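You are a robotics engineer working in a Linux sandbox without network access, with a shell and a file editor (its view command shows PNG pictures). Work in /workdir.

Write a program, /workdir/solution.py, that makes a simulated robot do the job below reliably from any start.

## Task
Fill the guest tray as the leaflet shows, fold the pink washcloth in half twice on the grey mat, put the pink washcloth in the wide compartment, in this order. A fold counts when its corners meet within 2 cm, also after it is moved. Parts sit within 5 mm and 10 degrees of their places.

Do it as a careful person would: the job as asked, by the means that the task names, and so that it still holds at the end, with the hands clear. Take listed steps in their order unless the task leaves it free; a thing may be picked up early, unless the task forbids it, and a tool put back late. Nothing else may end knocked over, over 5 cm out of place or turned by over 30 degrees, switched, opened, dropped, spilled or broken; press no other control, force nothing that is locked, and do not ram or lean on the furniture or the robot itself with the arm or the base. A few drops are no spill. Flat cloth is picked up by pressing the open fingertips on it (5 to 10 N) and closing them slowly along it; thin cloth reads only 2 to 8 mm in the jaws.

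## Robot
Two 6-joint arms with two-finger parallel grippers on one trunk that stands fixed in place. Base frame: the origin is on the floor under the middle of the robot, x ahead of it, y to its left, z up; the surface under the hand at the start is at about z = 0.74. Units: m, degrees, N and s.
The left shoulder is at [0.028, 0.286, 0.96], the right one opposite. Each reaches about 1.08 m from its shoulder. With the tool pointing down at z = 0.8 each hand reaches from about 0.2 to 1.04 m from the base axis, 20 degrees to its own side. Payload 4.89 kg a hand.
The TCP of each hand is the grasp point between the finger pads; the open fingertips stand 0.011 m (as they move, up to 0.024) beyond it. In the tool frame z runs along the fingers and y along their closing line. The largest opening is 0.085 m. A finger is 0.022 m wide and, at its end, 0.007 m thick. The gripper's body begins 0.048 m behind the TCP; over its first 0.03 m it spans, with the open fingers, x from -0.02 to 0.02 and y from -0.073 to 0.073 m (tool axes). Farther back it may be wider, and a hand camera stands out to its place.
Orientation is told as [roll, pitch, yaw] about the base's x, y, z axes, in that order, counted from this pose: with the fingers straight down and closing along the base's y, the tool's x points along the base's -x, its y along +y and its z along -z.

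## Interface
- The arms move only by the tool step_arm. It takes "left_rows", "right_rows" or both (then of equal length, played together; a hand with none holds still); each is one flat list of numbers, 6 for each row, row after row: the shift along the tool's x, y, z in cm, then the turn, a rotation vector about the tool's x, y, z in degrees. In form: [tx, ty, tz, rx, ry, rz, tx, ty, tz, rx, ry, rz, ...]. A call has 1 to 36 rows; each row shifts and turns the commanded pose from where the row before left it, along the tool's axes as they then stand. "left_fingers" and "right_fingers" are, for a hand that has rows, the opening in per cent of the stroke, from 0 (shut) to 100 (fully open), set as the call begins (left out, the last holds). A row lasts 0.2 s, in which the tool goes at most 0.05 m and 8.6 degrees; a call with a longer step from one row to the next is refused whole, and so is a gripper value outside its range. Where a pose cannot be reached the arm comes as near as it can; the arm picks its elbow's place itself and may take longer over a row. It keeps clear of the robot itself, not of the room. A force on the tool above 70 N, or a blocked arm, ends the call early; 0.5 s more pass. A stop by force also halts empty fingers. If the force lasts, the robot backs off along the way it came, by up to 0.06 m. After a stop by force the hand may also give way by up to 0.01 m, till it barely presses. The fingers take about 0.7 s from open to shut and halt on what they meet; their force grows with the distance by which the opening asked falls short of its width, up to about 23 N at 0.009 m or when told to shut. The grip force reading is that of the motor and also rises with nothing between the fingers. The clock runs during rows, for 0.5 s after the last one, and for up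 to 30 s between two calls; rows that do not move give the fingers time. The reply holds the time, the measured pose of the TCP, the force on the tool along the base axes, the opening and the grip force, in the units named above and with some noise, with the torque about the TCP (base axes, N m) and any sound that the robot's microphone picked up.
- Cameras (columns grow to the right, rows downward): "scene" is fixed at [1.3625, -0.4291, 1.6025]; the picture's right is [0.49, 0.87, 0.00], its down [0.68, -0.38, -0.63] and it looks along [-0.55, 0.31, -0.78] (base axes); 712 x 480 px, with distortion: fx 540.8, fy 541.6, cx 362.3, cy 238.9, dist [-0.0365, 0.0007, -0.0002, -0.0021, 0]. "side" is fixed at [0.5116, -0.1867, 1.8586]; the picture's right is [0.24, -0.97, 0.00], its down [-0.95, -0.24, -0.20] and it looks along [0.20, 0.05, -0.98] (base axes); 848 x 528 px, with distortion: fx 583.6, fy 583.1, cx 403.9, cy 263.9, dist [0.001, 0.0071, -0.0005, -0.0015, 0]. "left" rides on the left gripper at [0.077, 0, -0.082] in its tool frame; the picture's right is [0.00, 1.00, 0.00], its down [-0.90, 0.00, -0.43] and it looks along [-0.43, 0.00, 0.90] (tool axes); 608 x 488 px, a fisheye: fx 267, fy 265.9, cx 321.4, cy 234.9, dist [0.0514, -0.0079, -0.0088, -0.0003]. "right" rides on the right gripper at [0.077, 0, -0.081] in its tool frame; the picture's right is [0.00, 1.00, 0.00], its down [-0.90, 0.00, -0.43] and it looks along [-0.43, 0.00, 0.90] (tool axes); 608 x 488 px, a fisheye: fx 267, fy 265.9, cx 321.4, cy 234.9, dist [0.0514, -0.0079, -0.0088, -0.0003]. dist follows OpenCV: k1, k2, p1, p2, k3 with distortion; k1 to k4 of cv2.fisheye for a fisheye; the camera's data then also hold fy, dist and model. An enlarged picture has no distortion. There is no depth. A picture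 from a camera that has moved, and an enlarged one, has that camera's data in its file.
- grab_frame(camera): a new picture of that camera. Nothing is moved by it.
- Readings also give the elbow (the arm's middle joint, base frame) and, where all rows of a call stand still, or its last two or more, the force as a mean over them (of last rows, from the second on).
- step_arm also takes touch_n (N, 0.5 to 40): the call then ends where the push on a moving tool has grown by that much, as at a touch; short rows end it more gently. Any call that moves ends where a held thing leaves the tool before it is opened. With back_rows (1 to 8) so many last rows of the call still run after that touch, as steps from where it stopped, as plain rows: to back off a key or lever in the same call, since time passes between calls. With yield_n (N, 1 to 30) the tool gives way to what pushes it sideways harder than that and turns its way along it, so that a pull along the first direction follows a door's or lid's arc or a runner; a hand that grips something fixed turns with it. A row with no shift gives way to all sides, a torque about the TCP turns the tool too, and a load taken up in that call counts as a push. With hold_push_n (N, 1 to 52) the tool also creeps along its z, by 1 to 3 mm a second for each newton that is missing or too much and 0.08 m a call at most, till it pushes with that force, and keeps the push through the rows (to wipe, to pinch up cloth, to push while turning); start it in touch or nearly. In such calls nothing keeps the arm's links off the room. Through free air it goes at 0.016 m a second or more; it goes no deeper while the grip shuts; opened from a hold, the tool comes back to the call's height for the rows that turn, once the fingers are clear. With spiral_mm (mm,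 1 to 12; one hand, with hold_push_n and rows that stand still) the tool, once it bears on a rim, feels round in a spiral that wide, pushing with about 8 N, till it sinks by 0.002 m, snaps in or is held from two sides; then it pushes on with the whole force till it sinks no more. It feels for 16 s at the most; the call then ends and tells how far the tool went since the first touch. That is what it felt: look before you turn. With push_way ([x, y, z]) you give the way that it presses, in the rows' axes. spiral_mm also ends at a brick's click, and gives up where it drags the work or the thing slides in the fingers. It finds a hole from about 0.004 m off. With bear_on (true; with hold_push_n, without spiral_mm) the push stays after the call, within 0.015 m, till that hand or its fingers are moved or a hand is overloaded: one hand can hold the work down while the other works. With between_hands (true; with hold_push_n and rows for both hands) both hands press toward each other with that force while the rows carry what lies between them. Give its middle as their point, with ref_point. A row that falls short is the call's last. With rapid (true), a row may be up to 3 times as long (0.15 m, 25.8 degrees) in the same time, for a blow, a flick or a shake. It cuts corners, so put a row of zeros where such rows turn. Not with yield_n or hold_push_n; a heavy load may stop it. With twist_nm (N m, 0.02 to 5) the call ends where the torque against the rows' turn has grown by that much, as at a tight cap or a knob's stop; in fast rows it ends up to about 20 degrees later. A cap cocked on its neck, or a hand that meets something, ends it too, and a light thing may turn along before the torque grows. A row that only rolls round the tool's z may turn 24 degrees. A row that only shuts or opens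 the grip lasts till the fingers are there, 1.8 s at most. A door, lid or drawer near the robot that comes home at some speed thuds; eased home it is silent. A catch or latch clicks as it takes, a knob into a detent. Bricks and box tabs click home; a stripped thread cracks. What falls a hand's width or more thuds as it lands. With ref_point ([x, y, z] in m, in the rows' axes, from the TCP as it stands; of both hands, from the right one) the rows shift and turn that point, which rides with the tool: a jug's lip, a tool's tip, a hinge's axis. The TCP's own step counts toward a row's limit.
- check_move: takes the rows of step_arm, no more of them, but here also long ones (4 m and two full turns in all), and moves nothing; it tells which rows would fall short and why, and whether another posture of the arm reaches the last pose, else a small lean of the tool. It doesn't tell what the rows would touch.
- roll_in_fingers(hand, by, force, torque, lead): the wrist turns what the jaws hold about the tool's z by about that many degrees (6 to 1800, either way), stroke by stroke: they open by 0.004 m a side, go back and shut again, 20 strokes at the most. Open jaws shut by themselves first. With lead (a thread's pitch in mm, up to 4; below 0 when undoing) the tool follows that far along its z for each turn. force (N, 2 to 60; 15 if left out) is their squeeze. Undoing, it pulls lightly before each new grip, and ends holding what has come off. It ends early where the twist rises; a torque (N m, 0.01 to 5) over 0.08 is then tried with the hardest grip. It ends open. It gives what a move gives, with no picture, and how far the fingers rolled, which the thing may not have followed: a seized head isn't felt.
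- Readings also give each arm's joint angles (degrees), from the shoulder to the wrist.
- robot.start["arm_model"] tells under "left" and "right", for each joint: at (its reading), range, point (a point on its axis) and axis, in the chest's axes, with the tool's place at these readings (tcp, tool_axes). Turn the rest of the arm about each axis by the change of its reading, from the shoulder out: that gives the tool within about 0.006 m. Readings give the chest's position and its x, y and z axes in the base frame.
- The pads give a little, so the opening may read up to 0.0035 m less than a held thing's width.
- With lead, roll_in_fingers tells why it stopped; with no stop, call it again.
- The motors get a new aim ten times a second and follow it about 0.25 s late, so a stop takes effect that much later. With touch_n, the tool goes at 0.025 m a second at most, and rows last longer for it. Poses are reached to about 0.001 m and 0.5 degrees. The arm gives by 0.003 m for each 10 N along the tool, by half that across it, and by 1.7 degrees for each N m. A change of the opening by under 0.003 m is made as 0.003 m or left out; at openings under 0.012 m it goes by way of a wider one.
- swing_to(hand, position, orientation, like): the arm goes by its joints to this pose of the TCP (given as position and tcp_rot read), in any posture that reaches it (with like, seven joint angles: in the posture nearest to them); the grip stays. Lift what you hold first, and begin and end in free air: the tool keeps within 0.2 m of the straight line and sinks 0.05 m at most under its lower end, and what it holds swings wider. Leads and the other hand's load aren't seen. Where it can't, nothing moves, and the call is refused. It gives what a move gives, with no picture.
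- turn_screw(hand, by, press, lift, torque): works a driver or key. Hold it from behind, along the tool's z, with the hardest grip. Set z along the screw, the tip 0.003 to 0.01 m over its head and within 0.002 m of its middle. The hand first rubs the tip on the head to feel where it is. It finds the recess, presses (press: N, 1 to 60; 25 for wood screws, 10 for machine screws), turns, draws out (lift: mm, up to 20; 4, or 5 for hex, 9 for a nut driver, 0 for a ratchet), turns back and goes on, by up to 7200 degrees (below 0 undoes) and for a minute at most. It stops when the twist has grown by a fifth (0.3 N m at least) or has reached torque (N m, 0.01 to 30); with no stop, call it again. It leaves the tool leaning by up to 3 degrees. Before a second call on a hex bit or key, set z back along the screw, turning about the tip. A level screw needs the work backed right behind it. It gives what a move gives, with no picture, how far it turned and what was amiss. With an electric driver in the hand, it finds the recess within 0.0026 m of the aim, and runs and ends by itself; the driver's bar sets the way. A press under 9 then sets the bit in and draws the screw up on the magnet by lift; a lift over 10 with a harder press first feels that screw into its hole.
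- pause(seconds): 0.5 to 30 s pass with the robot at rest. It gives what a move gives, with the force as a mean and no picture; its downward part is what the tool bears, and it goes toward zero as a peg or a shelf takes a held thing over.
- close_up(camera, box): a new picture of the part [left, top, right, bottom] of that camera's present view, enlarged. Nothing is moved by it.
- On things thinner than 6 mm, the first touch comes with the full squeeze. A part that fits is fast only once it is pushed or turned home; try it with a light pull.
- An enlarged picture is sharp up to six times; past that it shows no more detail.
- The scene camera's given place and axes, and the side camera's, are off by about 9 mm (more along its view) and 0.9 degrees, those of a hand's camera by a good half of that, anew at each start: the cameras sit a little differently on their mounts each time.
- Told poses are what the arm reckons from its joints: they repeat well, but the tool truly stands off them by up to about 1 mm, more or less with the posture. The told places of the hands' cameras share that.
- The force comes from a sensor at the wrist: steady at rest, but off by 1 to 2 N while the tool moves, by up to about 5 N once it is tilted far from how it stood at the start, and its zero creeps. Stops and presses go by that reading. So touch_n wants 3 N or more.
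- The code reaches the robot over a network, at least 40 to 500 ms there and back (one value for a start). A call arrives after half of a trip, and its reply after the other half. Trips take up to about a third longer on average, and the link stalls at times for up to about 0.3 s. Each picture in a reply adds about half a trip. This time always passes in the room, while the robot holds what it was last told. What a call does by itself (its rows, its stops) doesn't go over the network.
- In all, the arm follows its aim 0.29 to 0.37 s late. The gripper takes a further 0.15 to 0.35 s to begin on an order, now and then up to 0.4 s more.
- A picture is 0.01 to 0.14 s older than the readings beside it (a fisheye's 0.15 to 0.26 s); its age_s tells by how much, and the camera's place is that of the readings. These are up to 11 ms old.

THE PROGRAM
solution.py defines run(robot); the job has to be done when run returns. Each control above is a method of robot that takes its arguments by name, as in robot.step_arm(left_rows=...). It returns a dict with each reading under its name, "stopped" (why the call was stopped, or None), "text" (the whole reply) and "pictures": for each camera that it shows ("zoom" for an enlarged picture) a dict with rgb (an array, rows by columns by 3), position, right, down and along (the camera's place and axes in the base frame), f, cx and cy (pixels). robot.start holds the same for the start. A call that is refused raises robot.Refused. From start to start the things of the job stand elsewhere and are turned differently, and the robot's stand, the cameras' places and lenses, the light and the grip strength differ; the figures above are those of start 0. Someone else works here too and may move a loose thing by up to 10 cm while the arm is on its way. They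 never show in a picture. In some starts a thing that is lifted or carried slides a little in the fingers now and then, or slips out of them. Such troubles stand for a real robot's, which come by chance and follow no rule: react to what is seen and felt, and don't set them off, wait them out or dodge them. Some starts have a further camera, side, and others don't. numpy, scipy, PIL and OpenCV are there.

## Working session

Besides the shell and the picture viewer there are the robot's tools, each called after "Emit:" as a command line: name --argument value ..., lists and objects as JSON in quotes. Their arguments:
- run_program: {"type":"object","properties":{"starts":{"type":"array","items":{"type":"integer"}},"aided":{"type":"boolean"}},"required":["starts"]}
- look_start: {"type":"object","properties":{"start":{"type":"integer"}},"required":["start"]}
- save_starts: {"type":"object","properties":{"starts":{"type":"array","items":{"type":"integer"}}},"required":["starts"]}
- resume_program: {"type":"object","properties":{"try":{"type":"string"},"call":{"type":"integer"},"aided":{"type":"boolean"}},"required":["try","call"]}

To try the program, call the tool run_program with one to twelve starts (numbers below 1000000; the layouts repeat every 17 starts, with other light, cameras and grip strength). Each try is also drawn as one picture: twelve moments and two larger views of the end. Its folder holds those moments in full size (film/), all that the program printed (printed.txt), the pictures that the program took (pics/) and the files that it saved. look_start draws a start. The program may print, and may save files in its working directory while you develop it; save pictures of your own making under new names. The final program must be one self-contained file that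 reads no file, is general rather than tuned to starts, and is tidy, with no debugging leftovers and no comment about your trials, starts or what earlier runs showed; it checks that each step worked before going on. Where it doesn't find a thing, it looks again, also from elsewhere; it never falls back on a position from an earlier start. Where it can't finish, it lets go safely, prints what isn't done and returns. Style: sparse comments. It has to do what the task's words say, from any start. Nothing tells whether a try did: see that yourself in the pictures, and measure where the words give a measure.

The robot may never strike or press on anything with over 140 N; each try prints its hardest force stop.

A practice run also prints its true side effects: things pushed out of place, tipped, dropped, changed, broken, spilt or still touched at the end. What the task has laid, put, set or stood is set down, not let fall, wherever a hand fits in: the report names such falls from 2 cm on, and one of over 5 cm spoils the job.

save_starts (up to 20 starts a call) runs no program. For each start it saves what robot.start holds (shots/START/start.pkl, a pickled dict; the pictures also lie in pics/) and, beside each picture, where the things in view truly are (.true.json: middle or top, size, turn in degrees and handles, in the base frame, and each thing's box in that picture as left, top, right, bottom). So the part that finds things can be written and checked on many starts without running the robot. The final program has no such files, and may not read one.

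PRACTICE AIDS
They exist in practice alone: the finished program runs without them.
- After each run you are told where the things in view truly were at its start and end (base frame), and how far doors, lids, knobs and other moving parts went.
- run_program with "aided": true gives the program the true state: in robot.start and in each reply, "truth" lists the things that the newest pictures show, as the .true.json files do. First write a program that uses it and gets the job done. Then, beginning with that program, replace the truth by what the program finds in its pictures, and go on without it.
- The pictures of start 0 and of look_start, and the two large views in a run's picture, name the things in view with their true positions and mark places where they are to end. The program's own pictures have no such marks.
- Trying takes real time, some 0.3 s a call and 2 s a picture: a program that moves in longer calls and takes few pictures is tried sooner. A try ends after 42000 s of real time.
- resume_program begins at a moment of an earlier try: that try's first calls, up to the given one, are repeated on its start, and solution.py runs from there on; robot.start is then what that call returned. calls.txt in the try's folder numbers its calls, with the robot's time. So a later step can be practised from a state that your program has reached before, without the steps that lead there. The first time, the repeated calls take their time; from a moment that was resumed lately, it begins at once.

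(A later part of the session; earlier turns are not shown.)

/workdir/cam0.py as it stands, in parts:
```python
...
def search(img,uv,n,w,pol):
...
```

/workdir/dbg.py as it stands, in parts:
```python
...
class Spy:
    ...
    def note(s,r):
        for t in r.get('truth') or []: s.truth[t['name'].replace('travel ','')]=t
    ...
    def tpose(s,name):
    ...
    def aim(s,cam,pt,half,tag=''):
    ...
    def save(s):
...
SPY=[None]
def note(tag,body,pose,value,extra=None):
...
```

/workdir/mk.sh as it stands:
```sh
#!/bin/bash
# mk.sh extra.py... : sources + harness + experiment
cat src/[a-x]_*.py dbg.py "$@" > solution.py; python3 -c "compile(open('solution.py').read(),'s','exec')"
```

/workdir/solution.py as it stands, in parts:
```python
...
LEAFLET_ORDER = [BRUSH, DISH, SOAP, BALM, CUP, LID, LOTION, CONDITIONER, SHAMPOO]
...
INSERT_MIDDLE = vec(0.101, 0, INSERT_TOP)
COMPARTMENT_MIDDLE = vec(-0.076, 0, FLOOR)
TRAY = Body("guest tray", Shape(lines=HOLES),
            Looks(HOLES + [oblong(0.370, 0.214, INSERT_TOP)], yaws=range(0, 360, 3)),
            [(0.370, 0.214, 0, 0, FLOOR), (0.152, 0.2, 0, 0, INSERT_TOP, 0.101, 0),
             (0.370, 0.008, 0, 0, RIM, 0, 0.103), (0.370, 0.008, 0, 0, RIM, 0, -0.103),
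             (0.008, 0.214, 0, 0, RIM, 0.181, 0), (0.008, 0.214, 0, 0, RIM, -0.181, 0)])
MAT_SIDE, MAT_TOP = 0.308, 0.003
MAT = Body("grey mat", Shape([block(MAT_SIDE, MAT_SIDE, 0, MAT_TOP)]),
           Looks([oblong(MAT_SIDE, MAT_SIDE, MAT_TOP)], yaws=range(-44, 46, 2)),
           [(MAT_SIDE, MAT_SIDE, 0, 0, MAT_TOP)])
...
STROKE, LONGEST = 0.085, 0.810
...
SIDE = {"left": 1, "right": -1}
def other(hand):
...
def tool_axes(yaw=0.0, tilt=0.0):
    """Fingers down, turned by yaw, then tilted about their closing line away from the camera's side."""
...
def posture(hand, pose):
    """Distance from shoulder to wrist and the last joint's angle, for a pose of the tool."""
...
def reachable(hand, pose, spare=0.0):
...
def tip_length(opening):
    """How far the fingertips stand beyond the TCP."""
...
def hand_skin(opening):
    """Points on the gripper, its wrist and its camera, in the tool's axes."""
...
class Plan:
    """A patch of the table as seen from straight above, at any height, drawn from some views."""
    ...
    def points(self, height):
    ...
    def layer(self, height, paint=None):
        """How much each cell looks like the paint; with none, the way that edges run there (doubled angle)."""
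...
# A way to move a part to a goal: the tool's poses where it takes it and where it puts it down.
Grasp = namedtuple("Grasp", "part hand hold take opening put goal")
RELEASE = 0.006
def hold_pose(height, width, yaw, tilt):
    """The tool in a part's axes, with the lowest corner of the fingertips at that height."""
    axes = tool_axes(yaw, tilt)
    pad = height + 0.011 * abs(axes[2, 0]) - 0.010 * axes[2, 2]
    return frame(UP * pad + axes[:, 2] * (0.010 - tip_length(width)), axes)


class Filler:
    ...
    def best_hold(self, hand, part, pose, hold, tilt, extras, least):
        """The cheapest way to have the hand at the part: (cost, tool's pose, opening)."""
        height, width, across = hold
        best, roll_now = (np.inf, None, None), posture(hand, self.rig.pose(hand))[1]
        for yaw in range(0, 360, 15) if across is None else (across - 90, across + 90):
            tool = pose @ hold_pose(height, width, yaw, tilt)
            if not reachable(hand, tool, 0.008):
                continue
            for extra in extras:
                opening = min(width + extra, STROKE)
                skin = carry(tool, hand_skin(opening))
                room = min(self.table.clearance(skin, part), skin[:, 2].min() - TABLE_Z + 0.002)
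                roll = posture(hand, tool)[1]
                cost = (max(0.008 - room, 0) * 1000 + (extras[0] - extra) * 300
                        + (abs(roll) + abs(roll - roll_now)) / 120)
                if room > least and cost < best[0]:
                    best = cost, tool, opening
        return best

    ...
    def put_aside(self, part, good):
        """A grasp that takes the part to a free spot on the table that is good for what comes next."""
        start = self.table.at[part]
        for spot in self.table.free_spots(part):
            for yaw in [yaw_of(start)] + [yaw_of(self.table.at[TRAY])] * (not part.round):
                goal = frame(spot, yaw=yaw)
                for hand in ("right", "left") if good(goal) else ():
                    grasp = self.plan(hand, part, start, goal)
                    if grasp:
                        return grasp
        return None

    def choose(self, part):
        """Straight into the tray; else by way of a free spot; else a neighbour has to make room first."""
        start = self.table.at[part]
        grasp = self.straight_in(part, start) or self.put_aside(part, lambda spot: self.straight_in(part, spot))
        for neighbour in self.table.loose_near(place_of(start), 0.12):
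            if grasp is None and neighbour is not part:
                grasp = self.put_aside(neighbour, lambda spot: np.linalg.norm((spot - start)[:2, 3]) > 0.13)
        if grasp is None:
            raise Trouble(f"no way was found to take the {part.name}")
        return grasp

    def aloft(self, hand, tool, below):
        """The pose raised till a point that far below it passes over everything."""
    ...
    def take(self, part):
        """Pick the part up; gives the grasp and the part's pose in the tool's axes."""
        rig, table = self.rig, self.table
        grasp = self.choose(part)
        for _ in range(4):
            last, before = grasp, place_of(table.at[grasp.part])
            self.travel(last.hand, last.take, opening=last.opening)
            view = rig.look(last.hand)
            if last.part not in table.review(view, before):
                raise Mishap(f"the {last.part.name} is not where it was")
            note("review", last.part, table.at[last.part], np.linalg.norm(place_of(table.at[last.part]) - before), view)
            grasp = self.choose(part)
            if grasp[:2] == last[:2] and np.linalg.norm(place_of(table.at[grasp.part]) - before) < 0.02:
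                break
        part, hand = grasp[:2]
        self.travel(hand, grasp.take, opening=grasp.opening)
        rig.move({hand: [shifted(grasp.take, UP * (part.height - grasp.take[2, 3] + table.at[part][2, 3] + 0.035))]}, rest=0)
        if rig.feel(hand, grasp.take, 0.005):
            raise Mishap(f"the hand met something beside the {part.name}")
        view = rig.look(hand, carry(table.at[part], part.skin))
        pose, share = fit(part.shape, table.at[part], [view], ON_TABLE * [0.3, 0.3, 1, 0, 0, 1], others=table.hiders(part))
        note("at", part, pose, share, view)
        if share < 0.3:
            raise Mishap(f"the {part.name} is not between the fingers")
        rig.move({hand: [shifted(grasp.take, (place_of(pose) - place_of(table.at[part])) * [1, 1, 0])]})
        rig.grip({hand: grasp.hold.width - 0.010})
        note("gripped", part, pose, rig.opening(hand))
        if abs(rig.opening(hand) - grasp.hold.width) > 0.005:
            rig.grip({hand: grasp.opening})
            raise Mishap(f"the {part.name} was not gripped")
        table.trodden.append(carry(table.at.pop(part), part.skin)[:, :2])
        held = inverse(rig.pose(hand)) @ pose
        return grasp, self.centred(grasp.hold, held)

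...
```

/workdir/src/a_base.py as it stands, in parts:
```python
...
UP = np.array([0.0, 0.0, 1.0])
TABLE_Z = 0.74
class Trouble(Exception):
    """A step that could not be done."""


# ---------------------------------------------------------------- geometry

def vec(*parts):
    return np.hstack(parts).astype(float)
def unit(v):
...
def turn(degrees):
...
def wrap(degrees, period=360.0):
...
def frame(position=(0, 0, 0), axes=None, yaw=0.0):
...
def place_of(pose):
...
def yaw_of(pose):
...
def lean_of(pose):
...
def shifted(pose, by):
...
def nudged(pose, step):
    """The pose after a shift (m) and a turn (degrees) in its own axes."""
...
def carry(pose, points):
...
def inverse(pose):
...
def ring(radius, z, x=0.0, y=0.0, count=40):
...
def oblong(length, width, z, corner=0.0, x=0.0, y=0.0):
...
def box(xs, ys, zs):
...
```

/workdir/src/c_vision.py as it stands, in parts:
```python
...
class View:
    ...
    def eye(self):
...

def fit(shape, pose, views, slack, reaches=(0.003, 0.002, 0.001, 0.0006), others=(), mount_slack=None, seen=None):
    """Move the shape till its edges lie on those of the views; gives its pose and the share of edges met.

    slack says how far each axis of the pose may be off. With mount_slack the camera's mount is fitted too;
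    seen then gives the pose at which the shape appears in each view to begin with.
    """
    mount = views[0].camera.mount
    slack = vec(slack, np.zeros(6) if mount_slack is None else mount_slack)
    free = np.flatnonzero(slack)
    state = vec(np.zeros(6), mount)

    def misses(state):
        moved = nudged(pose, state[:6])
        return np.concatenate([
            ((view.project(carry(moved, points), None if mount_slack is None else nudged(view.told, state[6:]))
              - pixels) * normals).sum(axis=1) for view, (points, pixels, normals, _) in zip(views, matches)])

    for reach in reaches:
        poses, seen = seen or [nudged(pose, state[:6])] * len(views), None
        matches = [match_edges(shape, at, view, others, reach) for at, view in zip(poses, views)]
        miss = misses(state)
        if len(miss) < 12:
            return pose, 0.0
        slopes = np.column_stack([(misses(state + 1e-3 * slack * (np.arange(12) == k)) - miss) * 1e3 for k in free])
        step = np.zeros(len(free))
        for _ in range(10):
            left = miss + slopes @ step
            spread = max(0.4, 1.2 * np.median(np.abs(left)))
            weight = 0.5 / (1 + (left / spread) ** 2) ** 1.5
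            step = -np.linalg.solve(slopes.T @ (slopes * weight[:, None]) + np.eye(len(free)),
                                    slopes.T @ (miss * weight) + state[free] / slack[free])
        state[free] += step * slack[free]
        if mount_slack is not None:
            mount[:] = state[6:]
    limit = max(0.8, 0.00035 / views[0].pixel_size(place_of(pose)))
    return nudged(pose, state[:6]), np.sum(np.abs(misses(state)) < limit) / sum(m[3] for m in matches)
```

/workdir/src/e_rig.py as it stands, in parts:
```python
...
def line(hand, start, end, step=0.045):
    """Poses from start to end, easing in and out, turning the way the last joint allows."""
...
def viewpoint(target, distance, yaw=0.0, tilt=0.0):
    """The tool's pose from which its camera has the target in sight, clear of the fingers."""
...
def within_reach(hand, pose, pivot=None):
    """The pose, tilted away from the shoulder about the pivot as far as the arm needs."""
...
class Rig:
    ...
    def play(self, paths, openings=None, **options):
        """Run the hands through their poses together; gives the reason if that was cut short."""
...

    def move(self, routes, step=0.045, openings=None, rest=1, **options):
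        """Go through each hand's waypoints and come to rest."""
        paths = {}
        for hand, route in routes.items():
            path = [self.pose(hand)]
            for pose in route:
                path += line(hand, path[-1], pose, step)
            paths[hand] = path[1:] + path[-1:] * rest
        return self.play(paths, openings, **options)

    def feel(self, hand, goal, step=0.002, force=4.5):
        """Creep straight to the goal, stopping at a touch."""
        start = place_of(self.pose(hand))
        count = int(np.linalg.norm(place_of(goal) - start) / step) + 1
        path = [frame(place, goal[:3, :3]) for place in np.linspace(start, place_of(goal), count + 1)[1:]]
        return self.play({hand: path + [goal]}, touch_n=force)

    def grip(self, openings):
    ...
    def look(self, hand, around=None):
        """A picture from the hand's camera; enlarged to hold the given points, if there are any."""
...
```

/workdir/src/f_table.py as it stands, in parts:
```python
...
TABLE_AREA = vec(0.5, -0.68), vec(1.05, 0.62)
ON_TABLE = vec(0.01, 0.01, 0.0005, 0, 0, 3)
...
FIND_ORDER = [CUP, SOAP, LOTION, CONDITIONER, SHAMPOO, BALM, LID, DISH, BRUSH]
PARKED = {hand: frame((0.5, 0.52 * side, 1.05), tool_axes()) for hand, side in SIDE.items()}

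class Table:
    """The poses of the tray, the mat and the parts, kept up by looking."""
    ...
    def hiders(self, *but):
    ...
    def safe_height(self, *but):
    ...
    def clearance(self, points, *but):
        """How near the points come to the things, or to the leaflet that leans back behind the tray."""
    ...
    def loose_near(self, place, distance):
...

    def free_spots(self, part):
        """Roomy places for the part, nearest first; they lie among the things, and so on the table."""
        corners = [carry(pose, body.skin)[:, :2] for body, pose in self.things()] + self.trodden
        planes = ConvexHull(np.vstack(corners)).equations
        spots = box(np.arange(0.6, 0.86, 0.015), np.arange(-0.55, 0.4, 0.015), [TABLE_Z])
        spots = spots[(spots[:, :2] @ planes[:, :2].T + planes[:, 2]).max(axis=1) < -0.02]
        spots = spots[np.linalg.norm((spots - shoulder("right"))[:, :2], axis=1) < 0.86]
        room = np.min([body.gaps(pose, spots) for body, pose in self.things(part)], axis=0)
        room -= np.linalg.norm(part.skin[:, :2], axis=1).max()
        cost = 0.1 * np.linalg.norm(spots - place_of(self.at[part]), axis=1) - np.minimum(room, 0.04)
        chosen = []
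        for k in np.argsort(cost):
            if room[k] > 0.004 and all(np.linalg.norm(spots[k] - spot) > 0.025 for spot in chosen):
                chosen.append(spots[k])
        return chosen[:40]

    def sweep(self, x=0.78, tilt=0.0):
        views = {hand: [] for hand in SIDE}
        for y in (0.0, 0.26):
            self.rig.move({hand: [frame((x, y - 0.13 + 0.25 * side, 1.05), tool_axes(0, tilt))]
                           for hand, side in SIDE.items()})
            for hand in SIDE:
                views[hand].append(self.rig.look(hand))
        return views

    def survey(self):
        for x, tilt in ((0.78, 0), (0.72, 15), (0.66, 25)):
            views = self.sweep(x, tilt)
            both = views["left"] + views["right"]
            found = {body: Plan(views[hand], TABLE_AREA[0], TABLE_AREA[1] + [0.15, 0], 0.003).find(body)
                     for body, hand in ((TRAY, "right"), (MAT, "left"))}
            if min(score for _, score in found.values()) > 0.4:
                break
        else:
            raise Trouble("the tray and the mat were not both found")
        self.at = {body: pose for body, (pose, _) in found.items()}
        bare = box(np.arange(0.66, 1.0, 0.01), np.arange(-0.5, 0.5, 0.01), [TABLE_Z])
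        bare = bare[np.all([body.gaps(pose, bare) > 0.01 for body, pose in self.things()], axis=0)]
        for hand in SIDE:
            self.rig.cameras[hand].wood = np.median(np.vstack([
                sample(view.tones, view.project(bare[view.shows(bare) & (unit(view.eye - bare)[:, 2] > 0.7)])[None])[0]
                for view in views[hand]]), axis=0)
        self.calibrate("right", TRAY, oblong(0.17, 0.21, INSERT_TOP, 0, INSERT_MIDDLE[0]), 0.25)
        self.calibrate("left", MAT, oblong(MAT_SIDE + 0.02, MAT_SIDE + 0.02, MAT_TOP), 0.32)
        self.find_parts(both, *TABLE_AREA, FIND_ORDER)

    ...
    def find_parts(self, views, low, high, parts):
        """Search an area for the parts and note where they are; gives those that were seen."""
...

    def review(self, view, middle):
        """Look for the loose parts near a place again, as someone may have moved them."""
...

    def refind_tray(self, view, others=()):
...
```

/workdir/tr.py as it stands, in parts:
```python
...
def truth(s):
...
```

View /workdir/v/s.png

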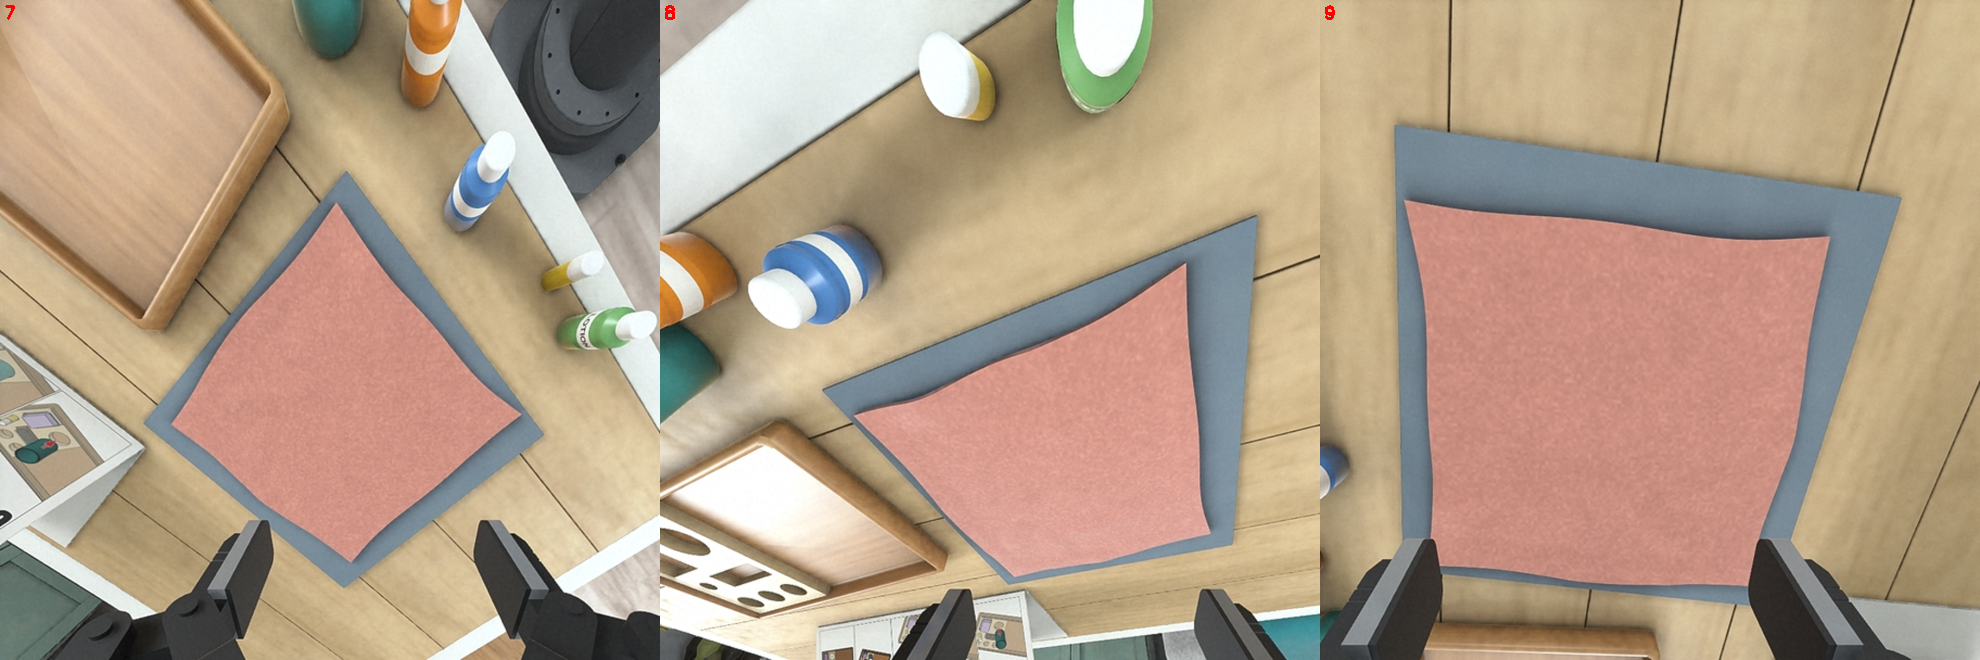

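```bash
cd /workdir && cat > src/g_parts.py <<'E'


# ---------------------------------------------------------------- filling the tray

# A way to move a part to a goal: the tool's poses where it takes it and where it puts it down.
Grasp = namedtuple("Grasp", "part hand hold take opening put goal")
RELEASE = 0.006
IN_HAND = vec(0.0015, 0.001, 0.0015, 1, 2, 1)


def hold_pose(height, width, yaw, tilt):
    """The tool in a part's axes, with the lowest corner of the fingertips at that height."""
    axes = tool_axes(yaw, tilt)
    pad = height + 0.011 * abs(axes[2, 0]) - 0.010 * axes[2, 2]
    return frame(UP * pad + axes[:, 2] * (0.010 - tip_length(width)), axes)


def centred(hold, held):
    """The jaws centre what they hold and turn its flat sides to themselves."""
    held = shifted(held, vec(0, -carry(held, UP * hold.height)[1], 0))
    if hold.across is not None:
        side = held[:3, :3] @ turn(UP * hold.across)[:, 0]
        held = held @ frame(yaw=np.degrees(np.arcsin(np.cross(side, [0, np.sign(side[1]), 0]) @ held[:3, 2])))
    return held


def aimed(grasp, held, goal):
    """The tool's pose, near the planned one, that has the held part at the goal."""
    spin = yaw_of(inverse(goal) @ grasp.put @ held)
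    return goal @ frame(yaw=spin if grasp.part.round else spin - wrap(spin, 180)) @ inverse(held)


class Planner:
    def __init__(self, rig, table):
        self.rig, self.table = rig, table

    def room(self, hand, tool, opening, part):
        if not reachable(hand, tool, 0.006):
            return -np.inf
        skin = carry(tool, hand_skin(opening))
        return min(self.table.clearance(skin, part), skin[:, 2].min() - TABLE_Z + 0.002)

    def best_hold(self, hand, part, pose, hold, tilt, extras, least):
        """The cheapest way to have the hand at the part: (cost, tool's pose, opening)."""
        best, roll_now = (np.inf, None, None), posture(hand, self.rig.pose(hand))[1]
        for yaw in range(0, 360, 15) if hold.across is None else (hold.across - 90, hold.across + 90):
            tool = pose @ hold_pose(hold.height, hold.width, yaw, tilt)
            for extra in extras:
                opening = min(hold.width + extra, STROKE)
                room, roll = self.room(hand, tool, opening, part), posture(hand, tool)[1]
                cost = (max(0.008 - room, 0) * 1000 + (extras[0] - extra) * 300
                        + (abs(roll) + abs(roll - roll_now)) / 120)
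                if room > least and cost < best[0]:
                    best = cost, tool, opening
        return best

    def plan(self, hand, part, start, goal):
        best, grasp = np.inf, None
        for rank, hold in enumerate(part.holds):
            for tilt in (0, 8, 16, -8, 24, -16):
                cost = 3 * rank + abs(tilt) / 5
                if cost >= best:
                    continue
                taking, take, opening = self.best_hold(hand, part, start, hold, tilt, (0.02, 0.01), 0.002)
                if cost + taking < best:
                    putting, put, _ = self.best_hold(hand, part, goal, hold, tilt, (RELEASE,), 0)
                    if cost + taking + putting < best:
                        best, grasp = cost + taking + putting, Grasp(part, hand, hold, take, opening, put, goal)
        return grasp

    def straight_in(self, part, start):
        return self.plan("right", part, start, self.table.at[TRAY] @ part.seat)

    def put_aside(self, part, good):
        """A grasp that takes the part to a free spot on the table that is good for what comes next."""
        start = self.table.at[part]
        for spot in self.table.free_spots(part, place_of(start)):
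            for yaw in [yaw_of(start)] + [yaw_of(self.table.at[TRAY])] * (not part.round):
                goal = frame(spot, yaw=yaw)
                for hand in ("right", "left") if good(goal) else ():
                    grasp = self.plan(hand, part, start, goal)
                    if grasp:
                        return grasp
        return None

    def choose(self, part):
        """Straight into the tray; else by way of a free spot; else a neighbour has to make room first."""
        start = self.table.at[part]
        grasp = self.straight_in(part, start) or self.put_aside(part, lambda spot: self.straight_in(part, spot))
        for neighbour in self.table.loose_near(place_of(start), 0.12):
            if grasp is None and neighbour is not part:
                grasp = self.put_aside(neighbour, lambda spot: np.linalg.norm((spot - start)[:2, 3]) > 0.13)
        if grasp is None:
            raise Trouble(f"no way was found to take the {part.name}")
        return grasp


class Filler(Planner):
    def fill(self):
        for part in LEAFLET_ORDER:
            for _ in range(10):
                try:
                    if part not in self.table.at:
                        self.table.search(part)
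                    self.deliver(*self.take(part))
                except Mishap as mishap:
                    print(f"{part.name}: {mishap}")
                    self.table.withdraw()
                if part in self.table.seated:
                    break
            else:
                raise Trouble(f"the {part.name} could not be put in its place")

    def approach(self, part):
        """Go over what is to be taken next, till a look from there shows it where it was thought to be."""
        grasp = self.choose(part)
        for _ in range(4):
            last, before = grasp, place_of(self.table.at[grasp.part])
            self.table.travel(last.hand, last.take, opening=last.opening)
            view = self.rig.look(last.hand)
            if last.part not in self.table.review(view, before):
                del self.table.at[last.part]
                raise Mishap(f"the {last.part.name} is not where it was")
            note("review", last.part, self.table.at[last.part], np.linalg.norm(place_of(self.table.at[last.part]) - before), view)
            grasp = self.choose(part)
            if grasp[:2] == last[:2] and np.linalg.norm(place_of(self.table.at[grasp.part]) - before) < 0.02:
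                break
        self.table.travel(grasp.hand, grasp.take, opening=grasp.opening, rest=0)
        return grasp

    def take(self, wanted):
        """Pick up the part or what is in its way; gives the grasp and the part's pose in the tool's axes."""
        rig, table = self.rig, self.table
        grasp = self.approach(wanted)
        part, hand, hold = grasp[:3]
        top = carry(table.at[part], part.skin)[:, 2].max()
        rig.go({hand: [shifted(grasp.take, UP * (top + 0.03 - grasp.take[2, 3]))]}, rest=0)
        if rig.feel(hand, grasp.take, 0.005):
            raise Mishap(f"the hand met something beside the {part.name}")
        view = rig.look(hand, carry(table.at[part], part.skin))
        starts = [nudged(table.at[part], vec(x, y, 0, 0, 0, 0)) for x, y in 0.003 * CROSS]
        pose, share = best_fit(part.shape, starts, view, ON_TABLE * [0.3, 0.3, 1, 0, 0, 1], table.hiders(part))
        note("at", part, pose, share, view)
        if share < 0.35:
            raise Mishap(f"the {part.name} is not between the fingers")
        rig.go({hand: [shifted(grasp.take, (pose - table.at[part])[:3, 3] * [1, 1, 0])]}, rest=0)
        rig.grip({hand: hold.width - 0.010})
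        note("gripped", part, pose, rig.opening(hand))
        if not self.holding(grasp):
            rig.grip({hand: grasp.opening})
            raise Mishap(f"the {part.name} was not gripped")
        table.trodden.append(carry(table.at.pop(part), part.skin)[:, :2])
        return grasp, centred(hold, inverse(rig.pose(hand)) @ pose)

    def holding(self, grasp):
        return abs(self.rig.opening(grasp.hand) - grasp.hold.width) < 0.005

    def see_held(self, grasp, held, view):
        """The part's pose in the tool's axes, from a picture; it may have slid or turned between the pads."""
        part, tool = grasp.part, self.rig.pose(grasp.hand)
        if not self.holding(grasp):
            raise Mishap(f"the {part.name} slipped out")
        pads = frame(UP * (tip_length(grasp.hold.width) - 0.01))
        best = held, 0.0
        for slides, twists in ((0.003 * CROSS, [0]), (0.005 * PATCH, [-20, -10, 0, 10, 20])):
            starts = [tool @ nudged(pads, vec(x, 0, z, 0, twist, 0)) @ inverse(pads) @ held
                      for x, z in slides for twist in twists]
            pose, share = best_fit(part.shape, starts, view, IN_HAND, (), tool @ pads)
            note("held", part, pose, share, view)
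            if share > max(best[1] + 0.08, 0.35):
                best = inverse(tool) @ pose, share
            if share > 0.55:
                break
        return best[0]

    def deliver(self, grasp, held):
        rig, table = self.rig, self.table
        part, hand = grasp[:2]
        rig.go({hand: [shifted(rig.pose(hand), UP * 0.012)]}, rest=0)
        seated = False
        if grasp.goal[2, 3] > TABLE_Z + 0.001:
            seated, held = self.insert(grasp, held)
        if not seated:
            held = self.set_down(grasp, held)
        left_at = rig.pose(hand) @ held
        rig.grip({hand: grasp.hold.width + RELEASE})
        rig.go({hand: [shifted(rig.pose(hand), UP * 0.015), table.aloft(hand, rig.pose(hand))]}, rest=2)
        if not seated:
            table.at[part] = frame(vec(left_at[:2, 3], TABLE_Z), yaw=yaw_of(left_at))
        elif table.sees_seated(hand, part):
            table.seated.append(part)

    def carry_to(self, grasp, held, goal):
        tool = aimed(grasp, held, goal)
        self.table.travel(grasp.hand, tool, tool[2, 3] - goal[2, 3] + 0.004, rest=2)
        view = self.rig.look(grasp.hand)
        return view, self.see_held(grasp, held, view)

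    def insert(self, grasp, held):
        """Lower the part into its place; gives whether it went home, and how it lies in the hand."""
        rig, table = self.rig, self.table
        part, hand = grasp[:2]
        for _ in range(4):
            before = table.at[TRAY]
            view, held = self.carry_to(grasp, held, before @ part.seat)
            if not table.refind_tray(view, [(part.shape, rig.pose(hand) @ held)]) or table.at[TRAY] is not before:
                continue
            goal = before @ part.seat
            if self.room(hand, aimed(grasp, held, goal), grasp.hold.width, part) < -0.0015:
                break
            rig.go({hand: [shifted(aimed(grasp, held, goal), UP * (part.entry + 0.006))]}, step=0.03, rest=3)
            view = rig.look(hand, np.vstack([carry(rig.pose(hand) @ held, part.skin), carry(goal, ring(0.06, part.entry))]))
            held = self.see_held(grasp, held, view)
            tray, share = fit(TRAY.shape, before, [view], ON_TABLE * [0.2, 0.2, 1, 0, 0, 0.1], (0.002, 0.001, 0.0006),
                              table.hiders() + [(part.shape, rig.pose(hand) @ held)])
            note("tray", TRAY, tray, share, view)
            if share > 0.4 and self.lower(grasp, aimed(grasp, held, tray @ part.seat), part.entry):
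                return True, held
        return False, held

    def lower(self, grasp, tool, entry):
        rig, hand = self.rig, grasp.hand
        rig.go({hand: [shifted(tool, UP * (entry + 0.003))]}, rest=0)
        rig.feel(hand, shifted(tool, -UP * 0.002), 0.002)
        note("down", grasp.part, tool, rig.pose(hand)[2, 3] - tool[2, 3])
        if self.holding(grasp) and rig.pose(hand)[2, 3] - tool[2, 3] > max(entry / 2, 0.004):
            way = (rig.pose(hand)[:3, :3].T @ -UP).round(4).tolist()
            rig.play({hand: [rig.pose(hand)] * 3}, hold_push_n=6, spiral_mm=3, push_way=way)
            note("spiral", grasp.part, tool, rig.pose(hand)[2, 3] - tool[2, 3])
        return rig.pose(hand)[2, 3] - tool[2, 3] < max(entry / 2, 0.004)

    def set_down(self, grasp, held):
        """Stand the part on the table: at its goal if that is there and free, else wherever there is room."""
        rig, table = self.rig, self.table
        part, hand = grasp[:2]
        goals = [frame(spot, yaw=yaw_of(grasp.goal)) for spot in table.free_spots(part, place_of(grasp.goal))]
        if grasp.goal[2, 3] < TABLE_Z + 0.001:
            goals.insert(0, grasp.goal)
        for goal in goals:
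            if self.is_free(grasp, held, goal):
                view, held = self.carry_to(grasp, held, goal)
                table.review(view, place_of(goal), [(part.shape, rig.pose(hand) @ held)])
                if self.is_free(grasp, held, goal):
                    tool = aimed(grasp, held, goal)
                    rig.go({hand: [shifted(tool, UP * 0.012)]}, step=0.03, rest=0)
                    rig.feel(hand, shifted(tool, -UP * 0.003), 0.002)
                    return held
        raise Trouble(f"there is no room to put the {part.name} down")

    def is_free(self, grasp, held, goal):
        return (self.room(grasp.hand, aimed(grasp, held, goal), grasp.hold.width + RELEASE, grasp.part) > 0
                and self.table.clearance(carry(goal, grasp.part.skin)) > 0.003)
E
cat > src/h_cloth.py <<'E'


# ---------------------------------------------------------------- the washcloth

CLOTH_SIDE = 0.26
AHEAD, LEFT = np.eye(3)[:2]


def corner(outline, x, y):
    """The outline's farthest point toward a diagonal."""
    return outline[np.argmax(outline[:, 0] * x + outline[:, 1] * y)]


def edge(outline, at, out, half=0.011):
    """How far out the outline reaches within a finger's width of the line through a point."""
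    return (outline[np.abs((outline - at) @ np.cross(UP, out)) < half] @ out).max()


class Folder:
    """Works in the mat's axes (x away from the robot, y to its left, z from the table up), later in the tray's."""

    def __init__(self, rig, table):
        self.rig, self.table = rig, table
        self.axes = self.squared(table.at[MAT], 90)

    @staticmethod
    def squared(pose, period, yaw=0):
        return frame(vec(pose[:2, 3], TABLE_Z), yaw=wrap(yaw_of(pose) + yaw, period))

    def outline(self, view, middle, half, height):
        """The outline of the largest pink patch around a point, taken to lie at that height."""
        middle = carry(self.axes, middle)[:2]
        plan = Plan([view], middle - half, middle + half, 0.001)
        mask = cv2.morphologyEx((plan.layer(height, "pink")[:, :] > 0.5).astype(np.uint8), cv2.MORPH_OPEN, np.ones((2, 2)))
        loops = cv2.findContours(mask, cv2.RETR_EXTERNAL, cv2.CHAIN_APPROX_NONE)[0]
        if not loops or max(map(cv2.contourArea, loops)) < 600:
            raise Mishap("the washcloth is not in sight")
        columns, rows = max(loops, key=cv2.contourArea)[:, 0].T
        return carry(inverse(self.axes), plan.points(height)[rows, columns]) * [1, 1, 0]

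    def survey(self, hand, middle, half, height):
        target = carry(self.axes, middle)
        pose = viewpoint(target, 0.2 + 0.8 * half, yaw_of(self.axes), 0)
        self.table.travel(hand, within_reach(hand, pose, target), -1, STROKE, rest=3)
        view = self.rig.look(hand, carry(self.axes, middle + oblong(2 * half, 2 * half, 0)))
        outline = self.outline(view, middle, half + 0.05, height)
        note_cloth("survey", self, outline, view)
        return outline

    def tool(self, hand, tip, out, lean, opening=0.0, level=False):
        """Fingertips at a point, closing along out, the outer finger lower by lean; tilted as the reach needs."""
        axes = turn(np.cross(UP, out) * lean) @ tool_axes(-90 if out[0] else 0)
        poses = [self.axes @ frame(tip, turn(out * tilt) @ axes) @ frame(-UP * tip_length(opening))
                 for tilt in sorted(range(-24, 25), key=abs)]
        if level:
            return next((pose for pose in poses if reachable(hand, pose, 0.004)), poses[0])
        return within_reach(hand, poses[0], carry(self.axes, tip))

    def tip(self, hand):
        return carry(inverse(self.axes) @ self.rig.pose(hand), UP * tip_length(self.rig.opening(hand)))

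    def pinch(self, spots, out, opening, lean, steps, thickness):
        """Press the open fingertips on the cloth's edge and close them; with steps, the inner one stays put."""
        rig = self.rig
        tools = {hand: self.tool(hand, spot, out, lean, opening, True) for hand, spot in spots.items()}
        routes = {hand: [self.table.aloft(hand, rig.pose(hand)), self.table.aloft(hand, tool), shifted(tool, UP * 0.03),
                         tool @ frame(-UP * 0.004 - UP * 0.001 * lean)] for hand, tool in tools.items()}
        rig.go(routes, openings=dict.fromkeys(spots, opening))
        rig.play({hand: [rig.pose(hand)] * 7 for hand in spots}, hold_push_n=7)
        note_cloth("press", self)
        widths = np.linspace(opening, 0.008, steps + 1)
        for wide, narrow in zip(widths, widths[1:]):
            inward = self.axes[:3, :3] @ out * (narrow - wide) / 2
            rig.play({hand: [shifted(rig.pose(hand), inward)] * 2 for hand in spots},
                     dict.fromkeys(spots, narrow * (narrow > widths[-1])), hold_push_n=7)
        rig.play({hand: [rig.pose(hand)] * (2 if steps else 5) for hand in spots}, dict.fromkeys(spots, 0), hold_push_n=7)
        note_cloth("shut", self)
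        if not all(thickness[0] < rig.opening(hand) < thickness[1] for hand in spots):
            rig.grip(dict.fromkeys(spots, opening))
            raise Mishap("the washcloth was not pinched")

    def draw(self, tips, out, waypoints, step=0.025, rest=1):
        """Carry the held edge: the waypoints are (way outward from the tips, height, lean)."""
        self.rig.go({hand: [self.tool(hand, tip + out * way + UP * height, out, lean) for way, height, lean in waypoints]
                     for hand, tip in tips.items()}, step, rest=rest)
        if any(self.rig.opening(hand) < 0.0015 for hand in tips):
            raise Mishap("the washcloth slipped out")

    def let_go(self, tips, out, opening, waypoints):
        self.rig.grip(dict.fromkeys(tips, opening))
        note_cloth("open", self)
        self.rig.go({hand: [self.tool(hand, tip + out * way + UP * height, out, lean) for way, height, lean in waypoints]
                     for hand, tip in tips.items()}, 0.025)
        note_cloth("away", self)

    def first_fold(self):
        """Both hands draw the cloth nearer by its near corners, then lay those on the far ones."""
        rig, out, opening, inset = self.rig, -AHEAD, 0.04, 0.02
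        outline = self.survey("left", UP * 0, 0.17, 0.008)
        near = {hand: corner(outline, -1, side) for hand, side in SIDE.items()}
        spots = {}
        for hand, side in SIDE.items():
            spot = near[hand] - LEFT * side * inset
            outer = min(edge(outline, spot, out) + 0.007, MAT_SIDE / 2 - 0.0035)
            spots[hand] = vec(opening / 2 - outer, spot[1], 0.006)
        flaps = {hand: spots[hand][0] + opening / 2 - near[hand][0] for hand in SIDE}
        self.pinch(spots, out, opening, 4, 0, (0.002, 0.009))
        half = np.linalg.norm(self.tip("left") - self.tip("right")) / 2
        tips = {hand: vec(-0.008, 0.008 + side * half, 0) for hand, side in SIDE.items()}
        start = np.mean([spot[0] for spot in spots.values()])
        self.draw(tips, out, [(-0.005 - start, 0.06, 4), (0.186, 0.12, 4)], rest=3)
        note_cloth("dragged", self)
        far = {}
        for hand, side in SIDE.items():
            guess = tips[hand] + LEFT * side * inset
            view = rig.look(hand, carry(self.axes, guess + oblong(0.1, 0.1, 0.008)))
            outline = self.outline(view, guess, 0.05, 0.008)
            far[hand] = corner(outline, 1, side)
            note_cloth("far", self, far[hand][None], view)
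        middle, along = (far["left"] + far["right"]) / 2 - LEFT * PRM['shift'], unit(far["left"] - far["right"])
        tips = {hand: middle + along * side * half + out * (flaps[hand] + PRM['flap1']) for hand, side in SIDE.items()}
        self.draw(tips, out, [(0.1, 0.125, 10), (0, 0.025, 20)])
        self.let_go(tips, out, opening, [(-0.014, 0.1, 20)])

    def second_fold(self):
        """The left hand draws the doubled cloth to the left, then lays its left edge on its right one."""
        rig, out, opening, depth = self.rig, LEFT, 0.045, 0.034
        outline = self.survey("left", AHEAD * -0.07, 0.16, 0.012)
        far_left = corner(outline, 1, 1)
        spot = far_left - AHEAD * 0.06
        inner = min(far_left[1] - depth, MAT_SIDE / 2 - 0.0035 - opening)
        flap = far_left[1] - inner
        self.pinch({"left": vec(spot[0], inner + opening / 2, 0.007)}, out, opening, 8, 4, (0.005, 0.014))
        right = -edge(outline, spot, -out)
        goal = max(right + 0.01, self.room_for_hand() - MAT_SIDE / 2)
        tips = {"left": vec(spot[0], goal, 0)}
        self.draw(tips, out, [(inner - right, 0.022, 8)], 0.02)
        note_cloth("dragged", self)
        self.draw(tips, out, [(inner - right - 0.03, 0.075, 4), (0.135, 0.12, 0)], rest=3)
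        view = rig.look("left", carry(self.axes, tips["left"] + oblong(0.18, 0.1, 0.02)))
        outline = self.outline(view, tips["left"] - LEFT * 0.03, 0.09, 0.02)
        far_right = corner(outline, 1, -1)
        note_cloth("right", self, far_right[None], view)
        tips = {"left": vec(far_right[0] - 0.06, far_right[1] + flap + PRM['flap2'], 0)}
        self.draw(tips, out, [(0, 0.038, 10)])
        self.let_go(tips, out, opening, [(-0.019, 0.12, 0)])

    def room_for_hand(self):
        """How far in from the mat's right side the cloth has to lie for the right hand to take it there."""
        for margin in np.arange(0.035, 0.15, 0.005):
            tool = self.tool("right", vec(-0.06, margin + 0.017 - MAT_SIDE / 2, 0.01), -LEFT, 12, 0.062, True)
            if self.table.clearance(carry(tool, hand_skin(0.062)), MAT) > 0.015:
                break
        return margin

    def put_away(self):
        """The right hand takes the stack by its open side and lays it, toward the robot, into the compartment."""
        rig, table, out, opening, depth = self.rig, self.table, -LEFT, 0.062, 0.048
        table.look_at_tray()
        outline = self.survey("right", vec(-0.07, self.room_for_hand() - 0.085, 0), 0.11, 0.018)
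        far_right = corner(outline, 1, -1)
        spot = vec(far_right[0] - 0.05, far_right[1] + 0.005 + depth - opening / 2, 0.010)
        self.pinch({"right": spot}, out, opening, 12, 4, (0.009, 0.02))
        tips = {"right": spot * [1, 1, 0]}
        compartment = self.squared(table.at[TRAY] @ frame(COMPARTMENT_MIDDLE), 180, 90)
        behind = compartment[1, 3] < table.at[TRAY][1, 3]
        height = table.safe_height() + 0.11 - TABLE_Z if behind else 0.17
        self.draw(tips, out, [(-0.045, 0.09, 8), (-0.06, height, 0)])
        note_cloth("up", self)
        self.axes, out = compartment, -AHEAD
        tips = {"right": LEFT * -0.013}
        self.draw(tips, out, [(-0.06, height, 20)], 0.03)
        self.draw(tips, out, [(-0.055, 0.12, 25), (-0.01, 0.085, 35), (0.02, 0.035, 42)], 0.02)
        note_cloth("down", self)
        self.let_go(tips, out, 0.034, [(0.06, 0.07, 42), (0.06, 0.12, 20)])
        self.survey("right", UP * 0, 0.11, 0.02)
E
python3 - <<'E'
p='/workdir/src/a_base.py'; s=open(p).read()
s=s.replace('''    """A step that could not be done."""
''','''    """A step that could not be done."""


class Mishap(Trouble):
    """A step went wrong, but may be tried again after a new look."""
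''')
open(p,'w').write(s)

p='/workdir/src/c_vision.py'; s=open(p).read()
s=s.replace('''def fit(shape, pose, views, slack, reaches=(0.003, 0.002, 0.001, 0.0006), others=(), mount_slack=None, seen=None):''','''def fit(shape, pose, views, slack, reaches=(0.003, 0.002, 0.001, 0.0006), others=(), pivot=None,
        mount_slack=None, seen=None):''')
s=s.replace('''    slack says how far each axis of the pose may be off. With mount_slack the camera's mount is fitted too;
    seen then gives the pose at which the shape appears in each view to begin with.
    """
''','''    slack says how far the pose may be off, in its own axes or the pivot's. With mount_slack the camera's mount
    is fitted too; seen then gives the pose at which the shape appears in each view to begin with.
    """
    pivot = pose if pivot is None else pivot
    rest = inverse(pivot) @ pose
''')
s=s.replace("moved = nudged(pose, state[:6])","moved = nudged(pivot, state[:6]) @ rest")
s=s.replace("seen or [nudged(pose, state[:6])]","seen or [nudged(pivot, state[:6]) @ rest]")
s=s.replace("return nudged(pose, state[:6]), np.sum(np.abs(misses(state)) < limit) / sum(m[3] for m in matches)",
"""share = np.sum(np.abs(misses(state)) < limit) / sum(m[3] for m in matches)
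    return nudged(pivot, state[:6]) @ rest, share


CROSS = np.array([[0, 0], [1, 0], [-1, 0], [0, 1], [0, -1]])
PATCH = box(range(-2, 3), range(-2, 3), [0])[:, :2]


def best_fit(shape, starts, view, slack, others=(), pivot=None):
    \"\"\"The best of the fits from several starts; a later one has to be clearly better than the first.\"\"\"
    fits = [fit(shape, start, [view], slack, others=others, pivot=pivot) for start in starts]
    best = max(fits, key=lambda found: found[1])
    return best if best[1] > fits[0][1] + 0.03 else fits[0]""")
open(p,'w').write(s)

p='/workdir/src/e_rig.py'; s=open(p).read()
a=s.index("    def move(self"); b=s.index("    def feel")
s=s[:a]+'''    def go(self, routes, step=0.045, openings=None, rest=1):
        """Take each hand through its waypoints and come to rest."""
        paths = {}
        for hand, route in routes.items():
            path = [self.pose(hand)]
            for pose in route:
                if np.abs(pose - path[-1]).max() > 1e-4 or len(path) == 1:
                    path += line(hand, path[-1], pose, step)
            paths[hand] = path[1:] + path[-1:] * rest
        stop = self.play(paths, openings)
        if stop:
            raise Mishap(stop)
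        for hand, path in paths.items():
            if np.linalg.norm(place_of(path[-1]) - place_of(self.pose(hand))) > 0.015:
                raise Mishap(f"the {hand} hand did not get where it was sent")

'''+s[b:]
open(p,'w').write(s)

p='/workdir/src/f_table.py'; s=open(p).read()
s=s.replace("self.rig.move(","self.rig.go(")
s=s.replace("def free_spots(self, part):","def free_spots(self, part, near):").replace("spots - place_of(self.at[part])","(spots - near)[:, :2]")
s=s.replace('''    def sweep(self''','''    def aloft(self, hand, tool, below=0.035):
        """The pose raised till a point that far below it passes over everything."""
        return within_reach(hand, shifted(tool, UP * max(self.safe_height() + below - tool[2, 3], 0)))

    def travel(self, hand, tool, below=0.035, opening=None, rest=1):
        """Take the hand over everything to above a pose, and the other one out of its way."""
        routes = {name: [self.aloft(name, self.rig.pose(name), below if name == hand else 0.035)] for name in SIDE}
        routes[hand].append(self.aloft(hand, tool, below))
        routes[other(hand)].append(PARKED[other(hand)])
        self.rig.go(routes, openings=opening and {hand: opening}, rest=rest)

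    def withdraw(self):
        routes = {}
        for hand in SIDE:
            pose = self.rig.pose(hand)
            routes[hand] = line(hand, pose, self.aloft(hand, pose, 0.06), 0.03)
        self.rig.play(routes)

    def sweep(self''')
s=s.replace('''    def review(self, view, middle):''','''    def search(self, part):
        """Look all over the table, from several sides if need be, till the part is seen."""
        missing = [p for p in LEAFLET_ORDER if p not in self.seated]
        for x, tilt in SWEEPS:
            views = self.sweep(x, tilt)
            if part in self.find_parts(views["left"] + views["right"], *TABLE_AREA, missing):
                return
        raise Trouble(f"the {part.name} was not found")

    def review(self, view, middle, others=()):''')
s=s.replace("for x, tilt in ((0.78, 0), (0.72, 15), (0.66, 25)):","for x, tilt in SWEEPS:")
s=s.replace("PARKED =","SWEEPS = (0.78, 0), (0.72, 15), (0.66, 25)\nPARKED =")
s+='''
    def look_at_tray(self):
        for yaw in (0, 40, -40):
            target = carry(self.at[TRAY], INSERT_MIDDLE)
            self.travel("right", within_reach("right", viewpoint(target, 0.3, yaw, 10), target), opening=STROKE, rest=2)
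            if self.refind_tray(self.rig.look("right")):
                return
        raise Trouble("the tray was not found again")

    def sees_seated(self, hand, part):
        seat = self.at[TRAY] @ part.seat
        view = self.rig.look(hand, carry(seat, np.vstack([part.skin, ring(0.06, part.entry)])))
        pose, share = fit(part.shape, seat, [view], vec(0.002, 0.002, 0.002, 1, 1, 2), others=self.hiders(part))
        note("seated", part, pose, share, view)
        return share > 0.3 and np.linalg.norm((pose - seat)[:2, 3]) < 0.005 and lean_of(pose) < 10
'''
open(p,'w').write(s)
E
cat >> dbg.py <<'E'
PRM=dict(shift=.009,flap1=.002,flap2=.007)
def note_cloth(tag,F,outline=None,view=None):
    spy=SPY[0]; t=spy.truth.get('pink washcloth'); txt=''; st=spy.st
    if t:
        c=np.array(t['own_corners']); c=carry(inverse(F.axes),c); d=np.linalg.norm(c[:,None,:2]-c[None,:,:2],axis=2).max()
        txt=' '.join('(%d %d %d)'%tuple(x) for x in (c*1000).round())+' top %d'%((t['top_z']-.74)*1e3)+(' SPREAD %d'%(d*1e3) if d<.1 else '')
    if outline is not None:
        txt+=' est '+' '.join('(%d %d)'%tuple((p*1e3).round()[:2]) for p in (outline if len(outline)==1 else [corner(outline,*k) for k in ((-1,1),(-1,-1),(1,-1),(1,1))]))
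        l=spy.log[-1]; l['tag']+=' '+tag; l['outline']=outline; l['axes']=F.axes; l['mount']=view.camera.mount.copy(); l['wood']=view.camera.wood
    else:
        for h in SIDE:
            p=F.tip(h)
            if p[2]<.26: txt+=' %s(%d %d %d) w%.1f F%s'%(h[0],*(p*1e3).round(),st[h+'_opening']*1e3,np.round(st[h+'_wrist_force']).astype(int).tolist())
        if tag in SHOTS and t: spy.aim('scene',np.array(t['centre'])+[0,0,.01],.12,tag)
    print('[%d] t%.0f %s %s'%(spy.n,st['t'],tag,txt))
SHOTS=('away',)
def snap(table,tag):
    spy=SPY[0]
    s=dict(n=spy.n,cams={h:(c.mount.tolist(),[float(x) for x in c.wood]) for h,c in table.rig.cameras.items()},at={b.name:p.tolist() for b,p in table.at.items()},seated=[b.name for b in table.seated],trodden=[t[::9].tolist() for t in table.trodden])
    open('state_%s.py'%tag,'w').write('\nSTATE=%r\n'%s); print('STATE',tag,'call',spy.n)
def restore(robot):
    spy=SPY[0]=Spy(robot); pics={}
    for c in ('scene','left','right'):
        r=robot.grab_frame(camera=c); spy.note(r); pics[c]=r['pictures'][c]
    spy.n=STATE['n']+3; spy.start=dict(robot.start); spy.start['pictures']=pics
    rig=Rig(spy); table=Table(rig); by={b.name:b for b in [TRAY,MAT]+LEAFLET_ORDER}
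    for h,(m,w) in STATE['cams'].items(): rig.cameras[h].mount[:]=m; rig.cameras[h].wood=np.array(w,np.float32)
    table.at={by[n]:np.array(p) for n,p in STATE['at'].items()}; table.seated=[by[n] for n in STATE['seated']]; table.trodden=[np.array(t) for t in STATE['trodden']]
    return spy,rig,table
E
cat > f2.py <<'E'

def run(robot):
    spy=SPY[0]=Spy(robot); rig=Rig(spy); table=Table(rig)
    try:
        table.survey(); print('survey',spy.n,spy.st['t'],[b.name for b in LEAFLET_ORDER if b not in table.at], 'mat err',((table.at[MAT]-spy.tpose('grey mat'))[:2,3]*1e3).round(1)); snap(table,'survey')
        Filler(rig,table).fill(); snap(table,'filled')
        F=Folder(rig,table); F.first_fold(); snap(table,'fold1'); F.second_fold(); snap(table,'fold2'); F.put_away()
    except Trouble as e: print('TROUBLE',e)
    finally: spy.save()
E
./mk.sh f2.py; python3 -m pyflakes solution.py 2>/dev/null | head
```

```text
(no output)
```

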